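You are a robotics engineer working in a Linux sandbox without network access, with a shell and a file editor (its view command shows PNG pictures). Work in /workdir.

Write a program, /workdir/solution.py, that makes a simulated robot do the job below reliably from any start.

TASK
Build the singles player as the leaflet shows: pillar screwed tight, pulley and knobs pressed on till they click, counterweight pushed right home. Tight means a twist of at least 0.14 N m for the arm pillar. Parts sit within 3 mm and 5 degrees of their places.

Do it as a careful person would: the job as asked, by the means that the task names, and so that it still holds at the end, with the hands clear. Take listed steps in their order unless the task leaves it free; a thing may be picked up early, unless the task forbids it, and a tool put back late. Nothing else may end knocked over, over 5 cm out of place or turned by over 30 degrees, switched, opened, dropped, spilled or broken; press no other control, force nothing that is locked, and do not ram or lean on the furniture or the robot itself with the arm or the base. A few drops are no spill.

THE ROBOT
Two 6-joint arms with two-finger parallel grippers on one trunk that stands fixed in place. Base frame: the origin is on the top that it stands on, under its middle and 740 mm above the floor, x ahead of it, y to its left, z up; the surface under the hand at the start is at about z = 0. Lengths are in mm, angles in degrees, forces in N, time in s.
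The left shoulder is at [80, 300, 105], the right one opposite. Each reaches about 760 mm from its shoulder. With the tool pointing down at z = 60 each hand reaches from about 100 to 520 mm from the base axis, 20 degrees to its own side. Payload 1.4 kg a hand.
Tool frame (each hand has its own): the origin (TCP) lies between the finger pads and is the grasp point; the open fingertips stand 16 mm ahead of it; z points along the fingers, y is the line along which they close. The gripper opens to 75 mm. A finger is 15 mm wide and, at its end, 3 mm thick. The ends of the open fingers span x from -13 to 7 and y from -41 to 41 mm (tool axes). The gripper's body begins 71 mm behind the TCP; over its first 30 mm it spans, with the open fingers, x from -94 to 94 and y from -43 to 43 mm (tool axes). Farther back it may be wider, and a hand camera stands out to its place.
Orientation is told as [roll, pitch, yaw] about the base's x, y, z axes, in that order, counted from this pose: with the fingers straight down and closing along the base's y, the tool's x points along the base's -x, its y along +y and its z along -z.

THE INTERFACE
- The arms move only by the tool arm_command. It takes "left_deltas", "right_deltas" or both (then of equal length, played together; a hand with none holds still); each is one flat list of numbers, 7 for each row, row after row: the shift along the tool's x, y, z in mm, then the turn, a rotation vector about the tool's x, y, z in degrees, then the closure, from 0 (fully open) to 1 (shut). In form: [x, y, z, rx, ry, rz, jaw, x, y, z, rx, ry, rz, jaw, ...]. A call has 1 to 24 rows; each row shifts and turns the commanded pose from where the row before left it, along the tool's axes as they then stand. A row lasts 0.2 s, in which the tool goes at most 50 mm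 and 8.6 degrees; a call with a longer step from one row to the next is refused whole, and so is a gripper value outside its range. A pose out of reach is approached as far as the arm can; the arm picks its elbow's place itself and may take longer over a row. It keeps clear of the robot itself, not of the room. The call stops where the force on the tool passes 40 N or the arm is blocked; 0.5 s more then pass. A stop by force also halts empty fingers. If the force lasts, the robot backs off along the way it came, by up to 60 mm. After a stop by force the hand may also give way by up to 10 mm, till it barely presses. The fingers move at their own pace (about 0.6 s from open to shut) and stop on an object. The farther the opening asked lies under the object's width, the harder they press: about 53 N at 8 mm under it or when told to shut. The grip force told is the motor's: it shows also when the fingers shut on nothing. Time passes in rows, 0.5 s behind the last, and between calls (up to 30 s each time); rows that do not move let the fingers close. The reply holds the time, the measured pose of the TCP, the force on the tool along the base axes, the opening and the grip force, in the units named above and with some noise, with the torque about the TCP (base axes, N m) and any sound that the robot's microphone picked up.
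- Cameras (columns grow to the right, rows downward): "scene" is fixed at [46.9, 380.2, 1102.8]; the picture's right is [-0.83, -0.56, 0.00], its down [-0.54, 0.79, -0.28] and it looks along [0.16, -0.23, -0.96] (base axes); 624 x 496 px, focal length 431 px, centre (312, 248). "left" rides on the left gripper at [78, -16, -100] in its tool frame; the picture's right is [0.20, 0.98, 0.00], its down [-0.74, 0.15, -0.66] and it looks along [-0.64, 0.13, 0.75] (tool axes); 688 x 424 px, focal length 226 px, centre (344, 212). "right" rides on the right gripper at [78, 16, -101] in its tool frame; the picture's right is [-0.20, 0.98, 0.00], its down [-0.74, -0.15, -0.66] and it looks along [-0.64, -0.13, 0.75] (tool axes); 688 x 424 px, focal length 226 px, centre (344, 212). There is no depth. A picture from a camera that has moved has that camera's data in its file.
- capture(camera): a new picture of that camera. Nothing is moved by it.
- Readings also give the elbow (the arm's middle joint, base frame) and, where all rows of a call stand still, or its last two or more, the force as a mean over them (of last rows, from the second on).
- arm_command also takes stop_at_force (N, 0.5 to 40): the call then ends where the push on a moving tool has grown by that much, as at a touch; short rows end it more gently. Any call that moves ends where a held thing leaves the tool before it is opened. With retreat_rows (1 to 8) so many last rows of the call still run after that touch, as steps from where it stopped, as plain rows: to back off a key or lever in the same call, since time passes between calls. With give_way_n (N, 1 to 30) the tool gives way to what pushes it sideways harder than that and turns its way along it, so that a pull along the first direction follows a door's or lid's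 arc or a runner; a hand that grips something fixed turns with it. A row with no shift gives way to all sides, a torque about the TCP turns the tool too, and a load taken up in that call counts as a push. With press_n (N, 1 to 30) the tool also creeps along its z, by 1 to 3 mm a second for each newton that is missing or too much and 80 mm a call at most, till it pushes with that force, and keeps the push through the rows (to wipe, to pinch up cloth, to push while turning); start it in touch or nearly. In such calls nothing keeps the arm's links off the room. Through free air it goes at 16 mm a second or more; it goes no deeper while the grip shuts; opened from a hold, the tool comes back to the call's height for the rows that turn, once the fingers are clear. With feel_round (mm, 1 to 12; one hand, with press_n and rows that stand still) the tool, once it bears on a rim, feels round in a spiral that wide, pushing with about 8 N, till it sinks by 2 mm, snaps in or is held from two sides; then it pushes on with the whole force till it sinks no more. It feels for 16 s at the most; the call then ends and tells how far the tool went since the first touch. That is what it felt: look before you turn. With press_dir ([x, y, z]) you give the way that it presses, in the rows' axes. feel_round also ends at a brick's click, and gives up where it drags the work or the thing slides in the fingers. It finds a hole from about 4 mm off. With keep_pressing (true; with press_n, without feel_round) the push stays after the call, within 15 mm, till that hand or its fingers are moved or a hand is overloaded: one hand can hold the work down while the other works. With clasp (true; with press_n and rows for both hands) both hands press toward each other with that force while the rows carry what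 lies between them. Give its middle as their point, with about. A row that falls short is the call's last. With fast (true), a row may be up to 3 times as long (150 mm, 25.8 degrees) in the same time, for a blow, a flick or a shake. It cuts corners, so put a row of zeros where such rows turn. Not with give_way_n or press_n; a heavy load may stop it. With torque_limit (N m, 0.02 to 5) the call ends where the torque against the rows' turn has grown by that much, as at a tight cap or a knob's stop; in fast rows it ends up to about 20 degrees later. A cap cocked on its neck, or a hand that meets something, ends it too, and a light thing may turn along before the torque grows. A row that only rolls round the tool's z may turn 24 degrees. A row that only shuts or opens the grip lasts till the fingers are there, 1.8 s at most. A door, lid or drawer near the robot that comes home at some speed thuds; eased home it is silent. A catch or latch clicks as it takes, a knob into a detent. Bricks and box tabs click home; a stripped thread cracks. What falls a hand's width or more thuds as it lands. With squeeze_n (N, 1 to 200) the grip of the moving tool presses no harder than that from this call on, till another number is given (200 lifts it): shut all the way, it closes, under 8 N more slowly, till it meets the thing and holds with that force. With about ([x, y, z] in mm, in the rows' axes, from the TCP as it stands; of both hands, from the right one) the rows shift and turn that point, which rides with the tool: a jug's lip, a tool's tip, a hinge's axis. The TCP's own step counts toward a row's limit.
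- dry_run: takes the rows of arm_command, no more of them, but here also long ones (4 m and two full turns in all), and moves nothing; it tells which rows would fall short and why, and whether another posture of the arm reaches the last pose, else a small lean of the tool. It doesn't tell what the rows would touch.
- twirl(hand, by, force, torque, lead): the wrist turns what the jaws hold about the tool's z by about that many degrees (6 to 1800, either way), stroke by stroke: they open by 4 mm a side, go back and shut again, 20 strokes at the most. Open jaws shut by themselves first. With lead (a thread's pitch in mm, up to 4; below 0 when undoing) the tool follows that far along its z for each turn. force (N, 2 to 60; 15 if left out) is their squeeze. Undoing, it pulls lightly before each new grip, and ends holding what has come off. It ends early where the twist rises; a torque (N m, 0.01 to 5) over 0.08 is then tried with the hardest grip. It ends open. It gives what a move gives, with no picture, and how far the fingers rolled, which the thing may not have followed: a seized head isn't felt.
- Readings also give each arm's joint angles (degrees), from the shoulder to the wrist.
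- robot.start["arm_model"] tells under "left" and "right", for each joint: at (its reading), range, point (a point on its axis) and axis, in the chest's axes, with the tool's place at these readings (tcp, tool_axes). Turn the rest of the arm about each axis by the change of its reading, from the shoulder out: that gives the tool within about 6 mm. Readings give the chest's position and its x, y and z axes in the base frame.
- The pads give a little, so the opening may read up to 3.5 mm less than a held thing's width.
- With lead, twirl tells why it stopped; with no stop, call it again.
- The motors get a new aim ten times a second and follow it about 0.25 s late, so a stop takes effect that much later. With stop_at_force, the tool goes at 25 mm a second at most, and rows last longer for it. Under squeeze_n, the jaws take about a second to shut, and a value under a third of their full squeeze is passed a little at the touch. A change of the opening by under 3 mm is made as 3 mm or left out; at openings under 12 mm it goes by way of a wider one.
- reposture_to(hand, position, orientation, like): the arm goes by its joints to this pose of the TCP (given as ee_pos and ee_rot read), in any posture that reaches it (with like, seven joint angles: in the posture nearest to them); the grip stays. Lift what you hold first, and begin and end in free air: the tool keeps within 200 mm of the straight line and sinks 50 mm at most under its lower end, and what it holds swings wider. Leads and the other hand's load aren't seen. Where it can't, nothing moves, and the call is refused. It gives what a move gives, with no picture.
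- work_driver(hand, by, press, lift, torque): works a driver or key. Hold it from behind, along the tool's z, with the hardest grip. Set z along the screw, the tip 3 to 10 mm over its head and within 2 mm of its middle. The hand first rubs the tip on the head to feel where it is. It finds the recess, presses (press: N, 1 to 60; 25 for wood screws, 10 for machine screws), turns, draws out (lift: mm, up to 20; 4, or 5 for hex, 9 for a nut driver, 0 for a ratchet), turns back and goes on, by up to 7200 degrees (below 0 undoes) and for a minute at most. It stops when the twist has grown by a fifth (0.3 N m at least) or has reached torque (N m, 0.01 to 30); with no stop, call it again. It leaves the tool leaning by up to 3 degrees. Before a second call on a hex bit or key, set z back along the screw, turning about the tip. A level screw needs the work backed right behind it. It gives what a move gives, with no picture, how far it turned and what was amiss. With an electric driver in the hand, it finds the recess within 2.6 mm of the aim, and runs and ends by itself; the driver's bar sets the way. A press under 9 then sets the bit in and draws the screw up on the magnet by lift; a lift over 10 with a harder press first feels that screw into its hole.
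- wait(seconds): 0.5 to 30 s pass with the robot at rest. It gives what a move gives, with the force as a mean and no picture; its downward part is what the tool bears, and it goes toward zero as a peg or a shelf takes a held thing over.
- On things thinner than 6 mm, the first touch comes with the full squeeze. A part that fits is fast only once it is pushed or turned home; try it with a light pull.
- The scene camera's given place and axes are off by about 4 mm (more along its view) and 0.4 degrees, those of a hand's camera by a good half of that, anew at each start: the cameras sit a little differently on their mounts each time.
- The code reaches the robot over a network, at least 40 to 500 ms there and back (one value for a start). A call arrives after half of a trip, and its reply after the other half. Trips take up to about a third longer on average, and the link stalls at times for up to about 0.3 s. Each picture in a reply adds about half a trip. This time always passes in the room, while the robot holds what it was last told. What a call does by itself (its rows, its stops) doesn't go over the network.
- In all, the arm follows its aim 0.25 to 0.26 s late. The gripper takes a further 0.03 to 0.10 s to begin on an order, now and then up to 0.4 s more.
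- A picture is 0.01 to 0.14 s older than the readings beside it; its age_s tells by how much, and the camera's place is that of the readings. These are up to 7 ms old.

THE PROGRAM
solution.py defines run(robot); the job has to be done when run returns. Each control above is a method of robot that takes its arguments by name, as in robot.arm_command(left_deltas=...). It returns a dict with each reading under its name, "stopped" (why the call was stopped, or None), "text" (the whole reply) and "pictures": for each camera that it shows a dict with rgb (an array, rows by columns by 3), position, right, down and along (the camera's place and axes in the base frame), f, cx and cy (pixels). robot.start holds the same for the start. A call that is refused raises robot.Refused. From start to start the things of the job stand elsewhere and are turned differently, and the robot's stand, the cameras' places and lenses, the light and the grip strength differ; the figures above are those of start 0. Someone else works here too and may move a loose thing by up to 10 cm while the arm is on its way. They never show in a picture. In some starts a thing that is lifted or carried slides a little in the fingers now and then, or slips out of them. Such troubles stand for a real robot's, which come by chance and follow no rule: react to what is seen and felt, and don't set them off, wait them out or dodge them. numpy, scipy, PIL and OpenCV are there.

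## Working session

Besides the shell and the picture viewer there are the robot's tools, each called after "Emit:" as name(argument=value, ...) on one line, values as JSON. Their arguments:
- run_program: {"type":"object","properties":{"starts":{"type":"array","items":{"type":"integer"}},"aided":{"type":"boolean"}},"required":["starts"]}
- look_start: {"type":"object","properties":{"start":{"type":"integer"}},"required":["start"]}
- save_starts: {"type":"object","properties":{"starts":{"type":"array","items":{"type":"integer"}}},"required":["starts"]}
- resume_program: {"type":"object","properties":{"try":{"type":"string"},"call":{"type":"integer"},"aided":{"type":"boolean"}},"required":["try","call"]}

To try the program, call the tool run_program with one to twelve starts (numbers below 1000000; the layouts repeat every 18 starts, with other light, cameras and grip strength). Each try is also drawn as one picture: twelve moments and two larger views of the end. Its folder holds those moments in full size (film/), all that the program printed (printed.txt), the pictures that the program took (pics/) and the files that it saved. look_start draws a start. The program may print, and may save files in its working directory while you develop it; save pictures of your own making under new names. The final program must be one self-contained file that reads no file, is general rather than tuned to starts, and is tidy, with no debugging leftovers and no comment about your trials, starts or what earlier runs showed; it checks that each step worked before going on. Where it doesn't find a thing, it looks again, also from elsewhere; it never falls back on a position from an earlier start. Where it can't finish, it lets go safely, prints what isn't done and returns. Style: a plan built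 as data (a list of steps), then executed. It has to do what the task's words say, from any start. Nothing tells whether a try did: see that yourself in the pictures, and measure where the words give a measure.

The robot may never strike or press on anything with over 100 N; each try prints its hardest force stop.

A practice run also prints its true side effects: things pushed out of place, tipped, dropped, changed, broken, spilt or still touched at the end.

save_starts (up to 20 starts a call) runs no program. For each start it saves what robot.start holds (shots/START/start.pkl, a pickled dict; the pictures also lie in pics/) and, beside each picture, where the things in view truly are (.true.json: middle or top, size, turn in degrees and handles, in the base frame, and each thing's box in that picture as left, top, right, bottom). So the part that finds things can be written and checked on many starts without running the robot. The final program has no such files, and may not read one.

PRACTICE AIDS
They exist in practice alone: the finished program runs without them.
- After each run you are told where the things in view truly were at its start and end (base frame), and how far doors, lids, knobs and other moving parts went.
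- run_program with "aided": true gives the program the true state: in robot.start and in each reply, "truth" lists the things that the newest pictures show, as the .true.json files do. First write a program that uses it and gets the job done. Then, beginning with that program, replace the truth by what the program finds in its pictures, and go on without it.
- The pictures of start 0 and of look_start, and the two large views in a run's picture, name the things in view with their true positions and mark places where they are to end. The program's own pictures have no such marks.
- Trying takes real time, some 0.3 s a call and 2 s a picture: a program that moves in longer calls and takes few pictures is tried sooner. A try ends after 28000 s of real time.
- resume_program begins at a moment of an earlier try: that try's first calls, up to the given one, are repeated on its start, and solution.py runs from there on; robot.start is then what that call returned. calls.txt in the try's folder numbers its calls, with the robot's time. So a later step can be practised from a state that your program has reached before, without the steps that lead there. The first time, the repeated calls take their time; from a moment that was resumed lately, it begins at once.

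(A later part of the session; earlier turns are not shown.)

Emit:
run_program(starts=[58,59,60,61,62,63,64,65,66,67,68,75], aided=true)

```text
start 58: the program ran to its end; ended at 1315 s after 1628 calls; force stops 0; side effects: none; picture: runs/023_start58/film.png
truly, at the start (base frame, mm): walnut plinth middle [369.0, 141.0, 51.0], turned -84.0 degrees; brass bearing middle [99.0, 168.0, 5.0], turned 172.0 degrees; idler wheel middle [189.0, -157.0, 13.0], turned -165.0 degrees; spoked platter middle [439.0, 520.0, 13.0], turned 73.0 degrees; singles adapter middle [125.0, 28.0, 7.0], turned 151.0 degrees; arm rest middle [450.0, -185.0, 32.0], turned -90.0 degrees; tone arm middle [358.0, -39.0, 19.0], turned -90.0 degrees; counterweight middle [355.0, -115.0, 23.0], turned -90.0 degrees; arm pillar middle [489.0, -135.0, 21.0], turned 57.0 degrees; speed knob middle [373.0, -235.0, 17.0], turned 126.0 degrees; volume knob middle [323.0, -162.0, 17.0], turned -177.0 degrees; blue work mat middle [355.0, 160.0, 7.0], turned -90.0 degrees; singles player leaflet middle [637.0, 169.0, 133.0], turned -91.0 degrees
truly, at the end (base frame, mm): walnut plinth middle [370.0, 142.0, 51.0], turned -84.0 degrees; platter hub middle [370.0, 180.0, 66.0], turned 152.0 degrees; idler wheel middle [398.0, 214.0, 55.0], turned -101.0 degrees; spoked platter middle [369.0, 180.0, 71.0], turned 6.0 degrees; singles adapter middle [370.0, 180.0, 83.0], turned -15.0 degrees; arm rest middle [348.0, 39.0, 70.0], turned -83.0 degrees; tone arm middle [358.0, -39.0, 19.0], turned -90.0 degrees; counterweight middle [355.0, -114.0, 23.0], turned -90.0 degrees; motor pulley middle [414.0, 234.0, 56.0], turned 145.0 degrees; arm pillar middle [407.0, 94.0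, 59.0], turned 62.0 degrees; speed knob middle [272.0, 244.0, 56.0], turned -126.0 degrees; volume knob middle [291.0, 88.0, 56.0], turned -156.0 degrees; blue work mat middle [355.0, 161.0, 7.0], turned -90.0 degrees
T 162 hub the left arm was stopped
T 209 hub the left arm was stopped
T 1433 pillar the arm pillar is not in its place
T 1446 pillar no hand can get at the arm pillar
T 1459 pillar no hand can get at the arm pillar
T 1474 pillar no hand can get at the arm pillar
T 1487 pillar no hand can get at the arm pillar
FAILED arm pillar no hand can get at the arm pillar
LEFT OUT tone arm
LEFT OUT counterweight
calls 1628 pictures 134 wall 3510 cpu 228 sim 1315.4

start 59: the program ran to its end; ended at 2178 s after 1791 calls; force stops 0; side effects: none; picture: runs/023_start59/film.png
truly, at the start (base frame, mm): walnut plinth middle [314.0, -37.0, 51.0], turned -78.0 degrees; brass bearing middle [258.0, 185.0, 13.0], turned -105.0 degrees; platter hub middle [90.0, 64.0, 10.0], turned -160.0 degrees; idler wheel middle [252.0, -335.0, 17.0], turned -138.0 degrees; spoked platter middle [396.0, 292.0, 13.0], turned 88.0 degrees; singles adapter middle [216.0, -268.0, 15.0], turned -84.0 degrees; arm rest middle [450.0, -385.0, 32.0], turned -90.0 degrees; tone arm middle [358.0, -240.0, 19.0], turned -90.0 degrees; counterweight middle [355.0, -315.0, 23.0], turned -90.0 degrees; motor pulley middle [242.0, 232.0, 16.0], turned -60.0 degrees; arm pillar middle [466.0, -346.0, 21.0], turned 165.0 degrees; speed knob middle [368.0, -429.0, 17.0], turned 135.0 degrees; volume knob middle [315.0, -385.0, 17.0], turned -90.0 degrees; blue work mat middle [355.0, -40.0, 7.0], turned -90.0 degrees; singles player leaflet middle [637.0, 0.0, 133.0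], turned -89.0 degrees
truly, at the end (base frame, mm): walnut plinth middle [314.0, -37.0, 51.0], turned -78.0 degrees; platter hub middle [311.0, 1.0, 66.0], turned -134.0 degrees; idler wheel middle [335.0, 38.0, 55.0], turned -141.0 degrees; spoked platter middle [311.0, 2.0, 71.0], turned 12.0 degrees; arm rest middle [303.0, -142.0, 70.0], turned -78.0 degrees; tone arm middle [344.0, -208.0, 25.0], turned 126.0 degrees; counterweight middle [355.0, -315.0, 23.0], turned -90.0 degrees; arm pillar middle [391.0, -123.0, 75.0], turned -60.0 degrees; speed knob middle [207.0, 55.0, 56.0], turned -122.0 degrees; volume knob middle [241.0, -99.0, 56.0], turned -35.0 degrees
T 292 platter the spoked platter is not in its place
T 647 adapter there is no way to bring the singles adapter to its seat
T 908 adapter there is no way to bring the singles adapter to its seat
T 1167 adapter there is no way to bring the singles adapter to its seat
T 1178 adapter the singles adapter is not where it was
T 1436 adapter there is no way to bring the singles adapter to its seat
FAILED singles adapter there is no way to bring the singles adapter to its seat
T 1452 pillar the arm pillar is not in its place
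T 1479 pillar the arm pillar is not in its place
FAILED tone arm no hand can get at the tone arm
LEFT OUT counterweight
calls 1791 pictures 150 wall 4581 cpu 314 sim 2178.1

start 60: the program ran to its end; ended at 1405 s after 1308 calls; force stops 0; side effects: none; picture: runs/023_start60/film.png
truly, at the start (base frame, mm): walnut plinth middle [358.0, 32.0, 51.0], turned 2.0 degrees; brass bearing middle [139.0, 102.0, 5.0], turned -173.0 degrees; platter hub middle [135.0, 222.0, 10.0], turned -28.0 degrees; idler wheel middle [167.0, 30.0, 9.0], turned -127.0 degrees; spoked platter middle [387.0, 353.0, 13.0], turned 4.0 degrees; singles adapter middle [197.0, -277.0, 14.0], turned 40.0 degrees; arm rest middle [450.0, -335.0, 32.0], turned -90.0 degrees; tone arm middle [358.0, -189.0, 19.0], turned -90.0 degrees; counterweight middle [355.0, -265.0, 23.0], turned -90.0 degrees; motor pulley middle [225.0, 279.0, 16.0], turned -112.0 degrees; arm pillar middle [443.0, -240.0, 21.0], turned 109.0 degrees; speed knob middle [331.0, -379.0, 17.0], turned -132.0 degrees; volume knob middle [315.0, -335.0, 17.0], turned -90.0 degrees; blue work mat middle [355.0, 10.0, 7.0], turned -90.0 degrees; singles player leaflet middle [629.0, -11.0, 133.0], turned -91.0 degrees
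truly, at the end (base frame, mm): walnut plinth middle [358.0, 32.0, 51.0], turned 2.0 degrees; platter hub middle [321.0, 36.0, 66.0], turned -148.0 degrees; idler wheel middle [288.0, 66.0, 55.0], turned -110.0 degrees; spoked platter middle [321.0, 36.0, 71.0], turned -88.0 degrees; singles adapter middle [321.0, 36.0, 83.0], turned 19.0 degrees; arm rest middle [460.0, 4.0, 70.0], turned 2.0 degrees; tone arm middle [463.0, 37.0, 89.0], turned 2.0 degrees; counterweight middle [455.0, 119.0, 90.0], turned -178.0 degrees; arm pillar middle [456.0, 94.0, 75.0], turned 123.0 degrees; speed knob middle [249.0, -58.0, 56.0], turned -72.0 degrees; volume knob middle [406.0, -50.0, 56.0], turned -59.0 degrees
T 158 hub the left arm was stopped
T 343 adapter the right arm was stopped
T 363 adapter the right arm was stopped
calls 1308 pictures 136 wall 3773 cpu 122 sim 1404.5

start 61: the program ran to its end; ended at 1217 s after 614 calls; force stops 0; side effects: none; picture: runs/023_start61/film.png
truly, at the start (base frame, mm): walnut plinth middle [340.0, -40.0, 51.0], turned -90.0 degrees; brass bearing middle [136.0, 135.0, 5.0], turned -17.0 degrees; platter hub middle [255.0, 320.0, 18.0], turned -99.0 degrees; idler wheel middle [193.0, -49.0, 14.0], turned 100.0 degrees; spoked platter middle [424.0, 305.0, 13.0], turned -132.0 degrees; singles adapter middle [185.0, -142.0, 11.0], turned 154.0 degrees; arm rest middle [450.0, -385.0, 32.0], turned -90.0 degrees; tone arm middle [358.0, -239.0, 19.0], turned -90.0 degrees; counterweight middle [355.0, -315.0, 23.0], turned -90.0 degrees; motor pulley middle [32.0, 132.0, 8.0], turned 15.0 degrees; arm pillar middle [496.0, -266.0, 21.0], turned -162.0 degrees; speed knob middle [354.0, -381.0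, 17.0], turned -90.0 degrees; volume knob middle [315.0, -385.0, 17.0], turned -90.0 degrees; blue work mat middle [355.0, -40.0, 7.0], turned -90.0 degrees; singles player leaflet middle [626.0, -91.0, 133.0], turned -90.0 degrees
truly, at the end (base frame, mm): walnut plinth middle [340.0, -40.0, 51.0], turned -90.0 degrees; platter hub middle [345.0, -2.0, 66.0], turned -144.0 degrees; idler wheel middle [376.0, 29.0, 55.0], turned 148.0 degrees; spoked platter middle [344.0, -2.0, 71.0], turned 90.0 degrees; singles adapter middle [345.0, -2.0, 83.0], turned 112.0 degrees; arm rest middle [308.0, -140.0, 70.0], turned -89.0 degrees; tone arm middle [358.0, -240.0, 19.0], turned -90.0 degrees; counterweight middle [355.0, -315.0, 23.0], turned -90.0 degrees; arm pillar middle [522.0, -255.0, 13.0], turned -180.0 degrees; speed knob middle [254.0, 72.0, 56.0], turned -16.0 degrees; volume knob middle [256.0, -85.0, 56.0], turned -30.0 degrees
T 399 adapter the fingers have come down on something
T 477 pillar no hand can get at the arm pillar
T 491 pillar no hand can get at the arm pillar
T 502 pillar no hand can get at the arm pillar
T 514 pillar no hand can get at the arm pillar
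FAILED arm pillar no hand can get at the arm pillar
LEFT OUT tone arm
LEFT OUT counterweight
calls 614 pictures 114 wall 2928 cpu 180 sim 1217.0

start 62: the program ran to its end; ended at 1452 s after 1779 calls; force stops 0; side effects: none; picture: runs/023_start62/film.png
truly, at the start (base frame, mm): walnut plinth middle [308.0, -224.0, 51.0], turned 84.0 degrees; brass bearing middle [98.0, 98.0, 5.0], turned 152.0 degrees; platter hub middle [68.0, -115.0, 10.0], turned -80.0 degrees; idler wheel middle [250.0, -585.0, 17.0], turned -90.0 degrees; spoked platter middle [437.0, 101.0, 13.0], turned -170.0 degrees; singles adapter middle [211.0, -520.0, 15.0], turned 134.0 degrees; arm rest middle [450.0, -585.0, 32.0], turned -90.0 degrees; tone arm middle [474.0, -290.0, 19.0], turned -174.0 degrees; counterweight middle [355.0, -515.0, 23.0], turned -90.0 degrees; motor pulley middle [211.0, 89.0, 16.0], turned 117.0 degrees; arm pillar middle [483.0, -540.0, 21.0], turned 70.0 degrees; speed knob middle [332.0, -561.0, 17.0], turned 176.0 degrees; volume knob middle [248.0, -634.0, 17.0], turned -179.0 degrees; blue work mat middle [355.0, -240.0, 7.0], turned -90.0 degrees
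truly, at the end (base frame, mm): walnut plinth middle [308.0, -224.0, 51.0], turned 84.0 degrees; platter hub middle [299.0, -261.0, 66.0], turned -149.0 degrees; idler wheel middle [265.0, -289.0, 55.0], turned -6.0 degrees; spoked platter middle [299.0, -262.0, 71.0], turned 174.0 degrees; singles adapter middle [299.0, -262.0, 83.0], turned -157.0 degrees; arm rest middle [351.0, -128.0, 70.0], turned -96.0 degrees; tone arm middle [474.0, -290.0, 19.0], turned -174.0 degrees; counterweight middle [355.0, -515.0, 23.0], turned -90.0 degrees; arm pillar middle [393.0, -224.0, 59.0], turned -139.0 degrees; speed knob middle [382.0, -344.0, 56.0], turned -144.0 degrees; volume knob middle [433.0, -297.0, 17.0], turned -71.0 degrees; blue work mat middle [355.0, -240.0, 7.0], turned -90.0 degrees
T 333 platter the spoked platter is not in its place
T 435 pillar no hand can get at the arm pillar
T 482 pillar no hand can get at the arm pillar
T 491 pillar no hand can get at the arm pillar
T 501 pillar no hand can get at the arm pillar
FAILED arm pillar no hand can get at the arm pillar
LEFT OUT tone arm
LEFT OUT counterweight
T 547 knob the volume knob is not in its place
T 700 knob the volume knob does not go on
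T 959 knob there is no way to bring the volume knob to its seat
T 1220 knob there is no way to bring the volume knob to its seat
FAILED volume knob there is no way to bring the volume knob to its seat
calls 1779 pictures 149 wall 4341 cpu 246 sim 1452.1

start 63: the program ran to its end; ended at 1571 s after 998 calls; force stops 0; side effects: none; picture: runs/023_start63/film.png
truly, at the start (base frame, mm): walnut plinth middle [340.0, 60.0, 51.0], turned -90.0 degrees; brass bearing middle [217.0, 247.0, 13.0], turned -176.0 degrees; platter hub middle [255.0, 328.0, 18.0], turned -90.0 degrees; idler wheel middle [111.0, -39.0, 9.0], turned -125.0 degrees; spoked platter middle [471.0, 402.0, 13.0], turned 73.0 degrees; singles adapter middle [185.0, 57.0, 11.0], turned 42.0 degrees; arm rest middle [450.0, -285.0, 32.0], turned -90.0 degrees; tone arm middle [404.0, -150.0, 19.0], turned 93.0 degrees; counterweight middle [355.0, -215.0, 23.0], turned -90.0 degrees; motor pulley middle [188.0, 414.0, 8.0], turned -9.0 degrees; arm pillar middle [470.0, -240.0, 21.0], turned 102.0 degrees; speed knob middle [429.0, -339.0, 17.0], turned 0.0 degrees; volume knob middle [294.0, -285.0, 17.0], turned -94.0 degrees; blue work mat middle [355.0, 60.0, 7.0], turned -90.0 degrees; singles player leaflet middle [626.0, 56.0, 133.0], turned -90.0 degrees
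truly, at the end (base frame, mm): walnut plinth middle [340.0, 60.0, 51.0], turned -90.0 degrees; platter hub middle [345.0, 98.0, 66.0], turned -103.0 degrees; idler wheel middle [376.0, 129.0, 55.0], turned -20.0 degrees; spoked platter middle [344.0, 98.0, 71.0], turned 0.0 degrees; singles adapter middle [345.0, 98.0, 83.0], turned 7.0 degrees; arm rest middle [308.0, -40.0, 70.0], turned -90.0 degrees; tone arm middle [341.0, -45.0, 89.0], turned -90.0 degrees; counterweight middle [423.0, -40.0, 90.0], turned -90.0 degrees; arm pillar middle [398.0, -40.0, 75.0], turned 87.0 degrees; speed knob middle [254.0, 172.0, 56.0], turned 77.0 degrees; volume knob middle [256.0, 15.0, 56.0], turned -34.0 degrees
T 102 bearing the brass bearing did not come up
T 177 hub the platter hub is not where it was
T 236 pulley the fingers have come down on something
calls 998 pictures 152 wall 4083 cpu 170 sim 1570.7

start 64: the program ran to its end; ended at 2702 s after 1673 calls; force stops 0; side effects: player pillar on the floor; picture: runs/023_start64/film.png
truly, at the start (base frame, mm): walnut plinth middle [306.0, 195.0, 51.0], turned -164.0 degrees; brass bearing middle [217.0, 371.0, 13.0], turned 16.0 degrees; spoked platter middle [467.0, 504.0, 13.0], turned -105.0 degrees; singles adapter middle [245.0, -43.0, 15.0], turned 63.0 degrees; arm rest middle [450.0, -185.0, 32.0], turned -90.0 degrees; tone arm middle [418.0, -30.0, 19.0], turned -91.0 degrees; counterweight middle [355.0, -115.0, 23.0], turned -90.0 degrees; motor pulley middle [227.0, 435.0, 16.0], turned 148.0 degrees; arm pillar middle [426.0, -127.0, 21.0], turned 60.0 degrees; speed knob middle [331.0, -230.0, 17.0], turned 41.0 degrees; volume knob middle [315.0, -185.0, 17.0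], turned -90.0 degrees; blue work mat middle [355.0, 160.0, 7.0], turned -90.0 degrees; singles player leaflet middle [644.0, 153.0, 133.0], turned -90.0 degrees
truly, at the end (base frame, mm): walnut plinth middle [306.0, 195.0, 51.0], turned -164.0 degrees; platter hub middle [345.0, 201.0, 66.0], turned 76.0 degrees; idler wheel middle [383.0, 180.0, 55.0], turned 178.0 degrees; spoked platter middle [345.0, 200.0, 71.0], turned -74.0 degrees; singles adapter middle [345.0, 201.0, 83.0], turned 108.0 degrees; tone arm middle [418.0, -30.0, 19.0], turned -91.0 degrees; counterweight middle [355.0, -115.0, 23.0], turned -90.0 degrees; motor pulley middle [405.0, 167.0, 56.0], turned 90.0 degrees; speed knob middle [390.0, 309.0, 56.0], turned 57.0 degrees; blue work mat middle [355.0, 160.0, 7.0], turned -90.0 degrees
T 518 pillar the arm pillar is nowhere to be seen
T 605 pillar the arm pillar is nowhere to be seen
T 703 pillar the arm pillar is nowhere to be seen
FAILED arm pillar 
T 772 rest the arm rest is not in its place
T 823 rest no hand can get at the arm rest
T 902 rest no hand can get at the arm rest
T 1164 rest there is no way to bring the arm rest to its seat
T 1211 rest no hand can get at the arm rest
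FAILED arm rest 
LEFT OUT tone arm
LEFT OUT counterweight
calls 1673 pictures 253 wall 4932 cpu 385 sim 2701.6

start 65: the program ran to its end; ended at 2069 s after 1486 calls; force stops 0; side effects: none; picture: runs/023_start65/film.png
truly, at the start (base frame, mm): walnut plinth middle [344.0, -262.0, 51.0], turned 169.0 degrees; brass bearing middle [68.0, -163.0, 5.0], turned 46.0 degrees; platter hub middle [260.0, 70.0, 18.0], turned -91.0 degrees; idler wheel middle [92.0, -507.0, 9.0], turned 12.0 degrees; spoked platter middle [424.0, 109.0, 13.0], turned 100.0 degrees; singles adapter middle [246.0, -558.0, 15.0], turned 66.0 degrees; arm rest middle [452.0, -570.0, 32.0], turned -90.0 degrees; tone arm middle [361.0, -424.0, 19.0], turned -90.0 degrees; counterweight middle [358.0, -499.0, 23.0], turned -90.0 degrees; motor pulley middle [210.0, 79.0, 16.0], turned 103.0 degrees; arm pillar middle [420.0, -485.0, 21.0], turned -73.0 degrees; speed knob middle [395.0, -623.0, 17.0], turned 48.0 degrees; volume knob middle [317.0, -569.0, 17.0], turned -90.0 degrees; blue work mat middle [360.0, -224.0, 7.0], turned -90.0 degrees
truly, at the end (base frame, mm): walnut plinth middle [345.0, -262.0, 51.0], turned 169.0 degrees; platter hub middle [381.0, -274.0, 66.0], turned -146.0 degrees; idler wheel middle [406.0, -310.0, 55.0], turned 60.0 degrees; spoked platter middle [381.0, -274.0, 71.0], turned -11.0 degrees; singles adapter middle [381.0, -274.0, 83.0], turned 114.0 degrees; arm rest middle [252.0, -211.0, 70.0], turned -11.0 degrees; tone arm middle [251.0, -245.0, 90.0], turned -11.0 degrees; counterweight middle [231.0, -325.0, 88.0], turned 169.0 degrees; arm pillar middle [236.0, -300.0, 75.0], turned 79.0 degrees; speed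 knob middle [471.0, -198.0, 56.0], turned 112.0 degrees; volume knob middle [316.0, -171.0, 56.0], turned -26.0 degrees; blue work mat middle [360.0, -224.0, 7.0], turned -90.0 degrees
T 121 bearing the right arm was stopped
T 268 pulley the motor pulley is not in its place
T 511 pillar the arm pillar is not in its place
T 777 arm the tone arm did not come up
T 947 arm there is no way to bring the tone arm to its seat
T 1085 arm there is no way to bring the tone arm to its seat
T 1109 arm the tone arm did not come up
calls 1486 pictures 167 wall 4785 cpu 182 sim 2069.1

start 66: the program ran to its end; ended at 1880 s after 1411 calls; force stops 0; side effects: none; picture: runs/023_start66/film.png
truly, at the start (base frame, mm): walnut plinth middle [340.0, 160.0, 51.0], turned -90.0 degrees; brass bearing middle [212.0, 358.0, 13.0], turned 37.0 degrees; platter hub middle [214.0, 434.0, 18.0], turned 106.0 degrees; idler wheel middle [136.0, -60.0, 9.0], turned 37.0 degrees; spoked platter middle [423.0, 462.0, 13.0], turned 87.0 degrees; singles adapter middle [121.0, 206.0, 7.0], turned -19.0 degrees; arm rest middle [450.0, -185.0, 32.0], turned -90.0 degrees; tone arm middle [491.0, 103.0, 19.0], turned 179.0 degrees; counterweight middle [355.0, -115.0, 23.0], turned -90.0 degrees; motor pulley middle [267.0, 529.0, 16.0], turned -126.0 degrees; arm pillar middle [429.0, -66.0, 21.0], turned -131.0 degrees; speed knob middle [392.0, -223.0, 17.0], turned 83.0 degrees; volume knob middle [329.0, -240.0, 17.0], turned 126.0 degrees; blue work mat middle [355.0, 160.0, 7.0], turned -90.0 degrees; singles player leaflet middle [636.0, 189.0, 133.0], turned -92.0 degrees
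truly, at the end (base frame, mm): walnut plinth middle [340.0, 161.0, 51.0], turned -90.0 degrees; spoked platter middle [345.0, 199.0, 71.0], turned 90.0 degrees; arm rest middle [308.0, 61.0, 70.0], turned -91.0 degrees; tone arm middle [341.0, 57.0, 89.0], turned -91.0 degrees; counterweight middle [423.0, 60.0, 90.0], turned 89.0 degrees; arm pillar middle [398.0, 60.0, 75.0], turned -104.0 degrees; speed knob middle [255.0, 273.0, 56.0], turned -178.0 degrees; blue work mat middle [355.0, 160.0, 7.0], turned -90.0 degrees
T 97 bearing the left arm was stopped
T 166 hub the platter hub is not in its place
T 248 hub the platter hub is nowhere to be seen
calls 1411 pictures 181 wall 4688 cpu 252 sim 1880.0

start 67: the program ran to its end; ended at 2870 s after 1556 calls; force stops 0; side effects: none; picture: runs/023_start67/film.png
truly, at the start (base frame, mm): walnut plinth middle [357.0, 252.0, 51.0], turned -11.0 degrees; brass bearing middle [205.0, 551.0, 13.0], turned -81.0 degrees; platter hub middle [139.0, 441.0, 10.0], turned 37.0 degrees; idler wheel middle [206.0, -48.0, 17.0], turned -10.0 degrees; spoked platter middle [368.0, 565.0, 13.0], turned 89.0 degrees; singles adapter middle [152.0, 73.0, 7.0], turned -145.0 degrees; arm rest middle [451.0, -89.0, 32.0], turned -90.0 degrees; tone arm middle [359.0, 56.0, 19.0], turned -90.0 degrees; counterweight middle [356.0, -19.0, 23.0], turned -90.0 degrees; motor pulley middle [54.0, 543.0, 8.0], turned 23.0 degrees; arm pillar middle [479.0, -46.0, 21.0], turned 91.0 degrees; speed knob middle [416.0, -89.0, 17.0], turned 135.0 degrees; volume knob middle [316.0, -89.0, 17.0], turned -90.0 degrees; blue work mat middle [355.0, 256.0, 7.0], turned -90.0 degrees; singles player leaflet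 middle [636.0, 270.0, 133.0], turned -88.0 degrees
truly, at the end (base frame, mm): walnut plinth middle [389.0, 296.0, 51.0], turned 10.0 degrees; platter hub middle [351.0, 295.0, 66.0], turned -25.0 degrees; idler wheel middle [315.0, 319.0, 55.0], turned 45.0 degrees; spoked platter middle [351.0, 295.0, 71.0], turned 99.0 degrees; singles adapter middle [351.0, 294.0, 83.0], turned -61.0 degrees; arm rest middle [494.0, 283.0, 70.0], turned -170.0 degrees; tone arm middle [484.0, 315.0, 87.0], turned 3.0 degrees; counterweight middle [356.0, -20.0, 23.0], turned -90.0 degrees; arm pillar middle [477.0, 371.0, 75.0], turned -64.0 degrees; speed knob middle [416.0, -90.0, 17.0], turned 135.0 degrees; volume knob middle [310.0, -84.0, 17.0], turned -95.0 degrees; blue work mat middle [356.0, 255.0, 7.0], turned -90.0 degrees
T 407 platter the spoked platter does not go on
T 727 rest the fingers have come down on something
T 850 arm the left arm cannot reach there
FAILED tone arm the left arm cannot reach there
LEFT OUT counterweight
T 1207 knob the plinth is not where it was
T 1348 knob the volume knob does not go on
T 1484 knob the left arm cannot reach there
T 1487 knob the left arm cannot reach there
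T 1490 knob the left arm cannot reach there
FAILED volume knob the left arm cannot reach there
Stopped, as held. Not fitted: tone arm, counterweight, volume knob, speed knob.
calls 1556 pictures 246 wall 9649 cpu 186 sim 2869.9

start 68: the program ran to its end; ended at 1395 s after 767 calls; force stops 0; side effects: none; picture: runs/023_start68/film.png
truly, at the start (base frame, mm): walnut plinth middle [372.0, 258.0, 51.0], turned -169.0 degrees; platter hub middle [235.0, 559.0, 18.0], turned 52.0 degrees; idler wheel middle [216.0, -102.0, 17.0], turned 156.0 degrees; spoked platter middle [409.0, 607.0, 13.0], turned 64.0 degrees; singles adapter middle [151.0, -14.0, 7.0], turned -118.0 degrees; arm rest middle [450.0, -85.0, 32.0], turned -90.0 degrees; tone arm middle [358.0, 61.0, 19.0], turned -90.0 degrees; counterweight middle [355.0, -15.0, 23.0], turned -90.0 degrees; motor pulley middle [64.0, 516.0, 8.0], turned -17.0 degrees; arm pillar middle [419.0, 3.0, 21.0], turned -43.0 degrees; speed knob middle [387.0, -100.0, 17.0], turned 12.0 degrees; volume knob middle [310.0, -116.0, 17.0], turned 82.0 degrees; blue work mat middle [355.0, 260.0, 7.0], turned -90.0 degrees; singles player leaflet middle [635.0, 260.0, 133.0], turned -90.0 degrees
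truly, at the end (base frame, mm): walnut plinth middle [372.0, 258.0, 51.0], turned -170.0 degrees; platter hub middle [410.0, 261.0, 66.0], turned -13.0 degrees; idler wheel middle [446.0, 236.0, 55.0], turned -163.0 degrees; spoked platter middle [410.0, 261.0, 71.0], turned 11.0 degrees; singles adapter middle [410.0, 260.0, 83.0], turned -46.0 degrees; arm rest middle [267.0, 272.0, 70.0], turned 10.0 degrees; tone arm middle [269.0, 239.0, 89.0], turned -169.0 degrees; counterweight middle [289.0, 159.0, 90.0], turned -169.0 degrees; motor pulley middle [467.0, 221.0, 56.0], turned -53.0 degrees; arm pillar middle [284.0, 183.0, 75.0], turned -118.0 degrees; speed knob middle [466.0, 363.0, 56.0], turned 69.0 degrees; volume knob middle [312.0, 333.0, 56.0], turned 154.0 degrees; blue work mat middle [355.0, 260.0, 7.0], turned -90.0 degrees
calls 767 pictures 133 wall 3639 cpu 137 sim 1394.9

start 75: the program ran to its end; ended at 1033 s after 635 calls; force stops 0; side effects: none; picture: runs/023_start75/film.png
truly, at the start (base frame, mm): walnut plinth middle [277.0, 135.0, 51.0], turned 167.0 degrees; brass bearing middle [141.0, 356.0, 10.0], turned -169.0 degrees; platter hub middle [216.0, 367.0, 18.0], turned -124.0 degrees; idler wheel middle [220.0, -204.0, 17.0], turned 6.0 degrees; spoked platter middle [401.0, 446.0, 13.0], turned -70.0 degrees; singles adapter middle [162.0, -80.0, 15.0], turned 154.0 degrees; arm rest middle [400.0, -235.0, 32.0], turned -90.0 degrees; tone arm middle [308.0, -89.0, 19.0], turned -90.0 degrees; counterweight middle [305.0, -165.0, 23.0], turned -90.0 degrees; motor pulley middle [138.0, 464.0, 8.0], turned 88.0 degrees; arm pillar middle [447.0, -153.0, 21.0], turned 72.0 degrees; speed knob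 middle [424.0, -271.0, 17.0], turned -89.0 degrees; volume knob middle [286.0, -288.0, 17.0], turned 103.0 degrees; blue work mat middle [305.0, 110.0, 7.0], turned -90.0 degrees; singles player leaflet middle [582.0, 97.0, 133.0], turned -89.0 degrees
truly, at the end (base frame, mm): walnut plinth middle [277.0, 135.0, 51.0], turned 167.0 degrees; brass bearing middle [119.0, 377.0, 5.0], turned -170.0 degrees; platter hub middle [216.0, 367.0, 18.0], turned -124.0 degrees; idler wheel middle [336.0, 84.0, 55.0], turned -6.0 degrees; spoked platter middle [401.0, 446.0, 13.0], turned -70.0 degrees; arm rest middle [187.0, 189.0, 70.0], turned -13.0 degrees; tone arm middle [308.0, -90.0, 19.0], turned -90.0 degrees; motor pulley middle [350.0, 63.0, 56.0], turned 174.0 degrees; arm pillar middle [386.0, -16.0, 21.0], turned -50.0 degrees; speed knob middle [406.0, 193.0, 56.0], turned 18.0 degrees; volume knob middle [253.0, 227.0, 56.0], turned -135.0 degrees; blue work mat middle [305.0, 110.0, 7.0], turned -90.0 degrees
T 84 bearing no hand can get at the brass bearing
T 101 bearing the brass bearing is not where it was
T 119 bearing the left arm was stopped
T 136 bearing the left arm was stopped on its way
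T 146 bearing the left arm was stopped on its way
T 163 bearing the left arm was stopped on its way
T 173 bearing the left arm was stopped on its way
FAILED brass bearing the left arm was stopped on its way
LEFT OUT platter hub
LEFT OUT spoked platter
LEFT OUT singles adapter
T 412 pillar no hand can get at the arm pillar
T 432 pillar no hand can get at the arm pillar
T 451 pillar no hand can get at the arm pillar
FAILED arm pillar no hand can get at the arm pillar
LEFT OUT tone arm
LEFT OUT counterweight
calls 635 pictures 95 wall 2238 cpu 136 sim 1032.4
```

```bash
cd /workdir && for s in 58 59 60 61 62 63 64 65 66 67 68 75; do echo "== $s"; grep -n -E "DROPPED|TROUBLE|FAILED|^T " runs/023_start$s/log.txt | head -30; done; ls runs/023_start58
```

```text
== 58
34:[162 t291] TROUBLE platter hub the left arm was stopped
38:[209 t306] TROUBLE platter hub the left arm was stopped
99:[392 t475] DROPPED spoked platter 5 of 20 [452. 477. 133.]
100:[392 t475] TROUBLE spoked platter dropped on purpose
107:[414 t515] DROPPED spoked platter 9 of 19 [434. 283. 134.]
108:[414 t515] TROUBLE spoked platter dropped on purpose
130:[487 t596] DROPPED singles adapter 5 of 14 [217.  48. 125.]
131:[487 t596] TROUBLE singles adapter dropped on purpose
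166:[1262 t826] DROPPED arm pillar 12 of 17 [178.  -5.  69.]
167:[1262 t826] TROUBLE arm pillar dropped on purpose
175:[1430 t926] DROPPED arm pillar 23 of 26 [442.  44.  97.]
176:[1430 t926] TROUBLE arm pillar dropped on purpose
179:[1433 t929] TROUBLE arm pillar the arm pillar is not in its place
181:[1446 t965] TROUBLE arm pillar no hand can get at the arm pillar
183:[1459 t1002] TROUBLE arm pillar no hand can get at the arm pillar
185:[1474 t1056] TROUBLE arm pillar no hand can get at the arm pillar
187:[1487 t1105] TROUBLE arm pillar no hand can get at the arm pillar
188:FAILED arm pillar no hand can get at the arm pillar
== 59
84:[289 t564] DROPPED spoked platter 12 of 17 [313.   3. 126.]
85:[289 t564] TROUBLE spoked platter dropped on purpose
88:[292 t567] TROUBLE spoked platter the spoked platter is not in its place
94:[317 t640] DROPPED spoked platter 6 of 14 [315.   9. 137.]
95:[317 t640] TROUBLE spoked platter dropped on purpose
116:[385 t790] DROPPED singles adapter 5 of 15 [ 309. -142.  127.]
117:[385 t790] TROUBLE singles adapter dropped on purpose
119:[647 t826] TROUBLE singles adapter there is no way to bring the singles adapter to its seat
121:[908 t981] TROUBLE singles adapter there is no way to bring the singles adapter to its seat
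123:[1167 t1125] TROUBLE singles adapter there is no way to bring the singles adapter to its seat
127:[1178 t1271] TROUBLE singles adapter the singles adapter is not where it was
129:[1436 t1297] TROUBLE singles adapter there is no way to bring the singles adapter to its seat
130:FAILED singles adapter there is no way to bring the singles adapter to its seat
136:[1449 t1445] DROPPED arm pillar 17 of 21 [ 394. -129.  103.]
137:[1449 t1445] TROUBLE arm pillar dropped on purpose
140:[1452 t1448] TROUBLE arm pillar the arm pillar is not in its place
146:[1476 t1514] DROPPED arm pillar 18 of 24 [ 388. -130.  113.]
147:[1476 t1514] TROUBLE arm pillar dropped on purpose
150:[1479 t1517] TROUBLE arm pillar the arm pillar is not in its place
208:[1651 t1875] DROPPED tone arm 5 of 9 [ 393. -136.  135.]
209:[1651 t1875] TROUBLE tone arm dropped on purpose
212:[1654 t1879] TROUBLE tone arm the tone arm is not in its place
214:[1664 t1906] TROUBLE tone arm no hand can get at the tone arm
216:[1677 t1964] TROUBLE tone arm no hand can get at the tone arm
218:[1687 t2008] TROUBLE tone arm no hand can get at the tone arm
220:[1695 t2051] TROUBLE tone arm no hand can get at the tone arm
221:FAILED tone arm no hand can get at the tone arm
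== 60
35:[158 t330] TROUBLE platter hub the left arm was stopped
87:[323 t476] DROPPED spoked platter 15 of 17 [322.  38. 111.]
88:[323 t476] TROUBLE spoked platter dropped on purpose
95:[343 t494] TROUBLE singles adapter the right arm was stopped
99:[363 t505] TROUBLE singles adapter the right arm was stopped
119:[474 t571] DROPPED arm pillar 6 of 27 [ 394. -179.  105.]
120:[474 t571] TROUBLE arm pillar dropped on purpose
126:[521 t630] DROPPED arm pillar 20 of 29 [173.  41. 132.]
127:[521 t630] TROUBLE arm pillar dropped on purpose
190:[1016 t1044] DROPPED tone arm 18 of 21 [ 412. -186.  133.]
191:[1016 t1044] TROUBLE tone arm dropped on purpose
213:[1064 t1141] DROPPED counterweight 2 of 26 [ 351. -265.  157.]
214:[1064 t1141] TROUBLE counterweight dropped on purpose
== 61
19:[112 t314] DROPPED brass bearing 2 of 16 [170.  96.  91.]
20:[112 t314] TROUBLE brass bearing dropped on purpose
92:[336 t637] DROPPED spoked platter 1 of 18 [422. 308. 133.]
93:[336 t637] TROUBLE spoked platter dropped on purpose
100:[358 t682] DROPPED spoked platter 7 of 18 [409. 127. 134.]
101:[358 t682] TROUBLE spoked platter dropped on purpose
120:[399 t767] TROUBLE singles adapter the fingers have come down on something
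146:[466 t874] DROPPED arm pillar 6 of 26 [ 530. -247.  124.]
147:[466 t874] TROUBLE arm pillar dropped on purpose
149:[477 t910] TROUBLE arm pillar no hand can get at the arm pillar
151:[491 t960] TROUBLE arm pillar no hand can get at the arm pillar
153:[502 t1014] TROUBLE arm pillar no hand can get at the arm pillar
155:[514 t1062] TROUBLE arm pillar no hand can get at the arm pillar
156:FAILED arm pillar no hand can get at the arm pillar
== 62
82:[297 t412] DROPPED spoked platter 8 of 23 [415. -89. 160.]
83:[297 t412] TROUBLE spoked platter dropped on purpose
89:[330 t470] DROPPED spoked platter 16 of 20 [ 300. -258.  118.]
90:[330 t470] TROUBLE spoked platter dropped on purpose
93:[333 t473] TROUBLE spoked platter the spoked platter is not in its place
129:[415 t584] DROPPED arm pillar 18 of 33 [ 336. -151.  121.]
130:[415 t584] TROUBLE arm pillar dropped on purpose
132:[435 t631] TROUBLE arm pillar no hand can get at the arm pillar
135:[482 t779] TROUBLE arm pillar no hand can get at the arm pillar
137:[491 t804] TROUBLE arm pillar no hand can get at the arm pillar
139:[501 t831] TROUBLE arm pillar no hand can get at the arm pillar
140:FAILED arm pillar no hand can get at the arm pillar
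164:[544 t910] DROPPED volume knob 10 of 15 [ 402. -206.   86.]
165:[544 t910] TROUBLE volume knob dropped on purpose
168:[547 t913] TROUBLE volume knob the volume knob is not in its place
228:[700 t1170] TROUBLE volume knob the volume knob does not go on
232:[959 t1183] TROUBLE volume knob there is no way to bring the volume knob to its seat
236:[1220 t1243] TROUBLE volume knob there is no way to bring the volume knob to its seat
240:[1482 t1308] TROUBLE volume knob there is no way to bring the volume knob to its seat
244:[1745 t1379] TROUBLE volume knob there is no way to bring the volume knob to its seat
245:FAILED volume knob there is no way to bring the volume knob to its seat
== 63
19:[102 t288] TROUBLE brass bearing the brass bearing did not come up
40:[177 t405] TROUBLE platter hub the platter hub is not where it was
59:[236 t492] TROUBLE motor pulley the fingers have come down on something
64:[263 t514] DROPPED motor pulley 4 of 16 [298. 367.  91.]
65:[263 t514] TROUBLE motor pulley dropped on purpose
104:[376 t661] DROPPED spoked platter 4 of 21 [465. 386. 131.]
105:[376 t661] TROUBLE spoked platter dropped on purpose
111:[398 t708] DROPPED spoked platter 12 of 21 [378. 138. 134.]
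112:[398 t708] TROUBLE spoked platter dropped on purpose
148:[535 t876] DROPPED arm pillar 15 of 22 [ 372. -301.   89.]
149:[535 t876] TROUBLE arm pillar dropped on purpose
155:[562 t925] DROPPED arm pillar 12 of 21 [ 364. -303.   72.]
156:[562 t925] TROUBLE arm pillar dropped on purpose
218:[808 t1281] DROPPED tone arm 1 of 27 [ 357. -155.  132.]
219:[808 t1281] TROUBLE tone arm dropped on purpose
== 64
19:[101 t272] DROPPED brass bearing 9 of 14 [341. 223. 124.]
20:[101 t272] TROUBLE brass bearing dropped on purpose
91:[276 t552] DROPPED spoked platter 18 of 26 [356. 211. 135.]
92:[276 t552] TROUBLE spoked platter dropped on purpose
98:[301 t616] DROPPED spoked platter 4 of 18 [447. 248. 121.]
99:[301 t616] TROUBLE spoked platter dropped on purpose
136:[394 t782] DROPPED arm pillar 3 of 24 [ 421. -106.   78.]
137:[394 t782] TROUBLE arm pillar dropped on purpose
144:[427 t848] DROPPED arm pillar 12 of 23 [322.  20.  80.]
145:[427 t848] TROUBLE arm pillar dropped on purpose
154:[518 t1130] TROUBLE arm pillar the arm pillar is nowhere to be seen
163:[605 t1435] TROUBLE arm pillar the arm pillar is nowhere to be seen
172:[703 t1781] TROUBLE arm pillar the arm pillar is nowhere to be seen
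173:FAILED arm pillar 
191:[772 t1875] TROUBLE arm rest the arm rest is not in its place
193:[823 t1910] TROUBLE arm rest no hand can get at the arm rest
196:[902 t2056] TROUBLE arm rest no hand can get at the arm rest
198:[1164 t2109] TROUBLE arm rest there is no way to bring the arm rest to its seat
200:[1211 t2249] TROUBLE arm rest no hand can get at the arm rest
203:[1509 t2405] TROUBLE arm rest there is no way to bring the arm rest to its seat
205:[1559 t2557] TROUBLE arm rest no hand can get at the arm rest
206:FAILED arm rest 
== 65
18:[121 t279] TROUBLE brass bearing the right arm was stopped
56:[265 t477] DROPPED motor pulley 15 of 19 [ 424. -325.  100.]
57:[265 t477] TROUBLE motor pulley dropped on purpose
60:[268 t480] TROUBLE motor pulley the motor pulley is not in its place
99:[351 t626] DROPPED spoked platter 15 of 21 [ 387. -263.  137.]
100:[351 t626] TROUBLE spoked platter dropped on purpose
106:[376 t691] DROPPED spoked platter 6 of 18 [ 385. -253.  135.]
107:[376 t691] TROUBLE spoked platter dropped on purpose
143:[475 t873] DROPPED arm pillar 22 of 24 [ 274. -511.   81.]
144:[475 t873] TROUBLE arm pillar dropped on purpose
150:[508 t926] DROPPED arm pillar 16 of 23 [ 237. -305.  111.]
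151:[508 t926] TROUBLE arm pillar dropped on purpose
154:[511 t929] TROUBLE arm pillar the arm pillar is not in its place
210:[777 t1301] TROUBLE tone arm the tone arm did not come up
216:[808 t1358] DROPPED tone arm 11 of 27 [ 336. -337.  147.]
217:[808 t1358] TROUBLE tone arm dropped on purpose
219:[947 t1402] TROUBLE tone arm there is no way to bring the tone arm to its seat
221:[1085 t1502] TROUBLE tone arm there is no way to bring the tone arm to its seat
227:[1109 t1617] TROUBLE tone arm the tone arm did not come up
229:[1244 t1645] TROUBLE tone arm there is no way to bring the tone arm to its seat
== 66
18:[97 t257] TROUBLE brass bearing the left arm was stopped
40:[163 t347] DROPPED platter hub 13 of 15 [343. 199. 123.]
41:[163 t347] TROUBLE platter hub dropped on purpose
44:[166 t350] TROUBLE platter hub the platter hub is not in its place
58:[248 t577] TROUBLE platter hub the platter hub is nowhere to be seen
123:[457 t974] DROPPED spoked platter 18 of 19 [345. 199. 111.]
124:[457 t974] TROUBLE spoked platter dropped on purpose
147:[703 t1063] DROPPED arm pillar 13 of 19 [162.  -2.  79.]
148:[703 t1063] TROUBLE arm pillar dropped on purpose
154:[730 t1101] DROPPED arm pillar 11 of 28 [235.  44.  96.]
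155:[730 t1101] TROUBLE arm pillar dropped on purpose
218:[1166 t1503] DROPPED tone arm 1 of 20 [454.  72. 133.]
219:[1166 t1503] TROUBLE tone arm dropped on purpose
== 67
83:[255 t510] DROPPED spoked platter 12 of 21 [346. 304. 139.]
84:[255 t510] TROUBLE spoked platter dropped on purpose
90:[286 t568] DROPPED spoked platter 15 of 18 [319. 265. 108.]
91:[286 t568] TROUBLE spoked platter dropped on purpose
154:[407 t775] TROUBLE spoked platter the spoked platter does not go on
192:[506 t920] DROPPED arm pillar 8 of 29 [371. -19.  83.]
193:[506 t920] TROUBLE arm pillar dropped on purpose
199:[540 t999] DROPPED arm pillar 19 of 25 [161.   0.  90.]
200:[540 t999] TROUBLE arm pillar dropped on purpose
257:[727 t1405] TROUBLE arm rest the fingers have come down on something
285:[787 t1517] DROPPED tone arm 8 of 15 [461. 210. 131.]
286:[787 t1517] TROUBLE tone arm dropped on purpose
301:[850 t1620] TROUBLE tone arm the left arm cannot reach there
437:FAILED tone arm the left arm cannot reach there
449:[1207 t2135] TROUBLE volume knob the plinth is not where it was
511:[1348 t2464] TROUBLE volume knob the volume knob does not go on
571:[1484 t2746] TROUBLE volume knob the left arm cannot reach there
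573:[1487 t2754] TROUBLE volume knob the left arm cannot reach there
575:[1490 t2758] TROUBLE volume knob the left arm cannot reach there
577:[1493 t2762] TROUBLE volume knob the left arm cannot reach there
579:[1496 t2767] TROUBLE volume knob the left arm cannot reach there
581:[1499 t2772] TROUBLE volume knob the left arm cannot reach there
583:[1502 t2777] TROUBLE volume knob the left arm cannot reach there
585:[1505 t2782] TROUBLE volume knob the left arm cannot reach there
587:[1508 t2787] TROUBLE volume knob the left arm cannot reach there
589:[1511 t2792] TROUBLE volume knob the left arm cannot reach there
591:[1514 t2797] TROUBLE volume knob the left arm cannot reach there
593:[1517 t2801] TROUBLE volume knob the left arm cannot reach there
595:[1520 t2806] TROUBLE volume knob the left arm cannot reach there
597:[1523 t2811] TROUBLE volume knob the left arm cannot reach there
== 68
67:[209 t436] DROPPED idler wheel 1 of 13 [288. -53.  70.]
68:[209 t436] TROUBLE idler wheel dropped on purpose
89:[271 t541] DROPPED spoked platter 3 of 18 [405. 573. 133.]
90:[271 t541] TROUBLE spoked platter dropped on purpose
96:[297 t593] DROPPED spoked platter 2 of 18 [386. 591. 132.]
97:[297 t593] TROUBLE spoked platter dropped on purpose
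133:[387 t726] DROPPED arm pillar 5 of 22 [379.  33.  87.]
134:[387 t726] TROUBLE arm pillar dropped on purpose
140:[415 t800] DROPPED arm pillar 13 of 22 [284. 173. 128.]
141:[415 t800] TROUBLE arm pillar dropped on purpose
197:[601 t1137] DROPPED tone arm 2 of 23 [413.  61. 132.]
198:[601 t1137] TROUBLE tone arm dropped on purpose
== 75
17:[84 t280] TROUBLE brass bearing no hand can get at the brass bearing
21:[101 t322] TROUBLE brass bearing the brass bearing is not where it was
26:[119 t353] TROUBLE brass bearing the left arm was stopped
29:[136 t365] TROUBLE brass bearing the left arm was stopped on its way
32:[146 t374] TROUBLE brass bearing the left arm was stopped on its way
35:[163 t386] TROUBLE brass bearing the left arm was stopped on its way
38:[173 t395] TROUBLE brass bearing the left arm was stopped on its way
39:FAILED brass bearing the left arm was stopped on its way
48:[230 t441] DROPPED motor pulley 6 of 37 [145. 467. 103.]
49:[230 t441] TROUBLE motor pulley dropped on purpose
89:[358 t608] DROPPED arm pillar 5 of 20 [390. -97.  90.]
90:[358 t608] TROUBLE arm pillar dropped on purpose
96:[394 t685] DROPPED arm pillar 12 of 28 [318.  13. 107.]
97:[394 t685] TROUBLE arm pillar dropped on purpose
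99:[412 t714] TROUBLE arm pillar no hand can get at the arm pillar
101:[432 t761] TROUBLE arm pillar no hand can get at the arm pillar
103:[451 t803] TROUBLE arm pillar no hand can get at the arm pillar
105:[466 t827] TROUBLE arm pillar no hand can get at the arm pillar
106:FAILED arm pillar no hand can get at the arm pillar
calls.txt
data.pkl
film
film.png
log.txt
pics
printed.txt
solution.py
```

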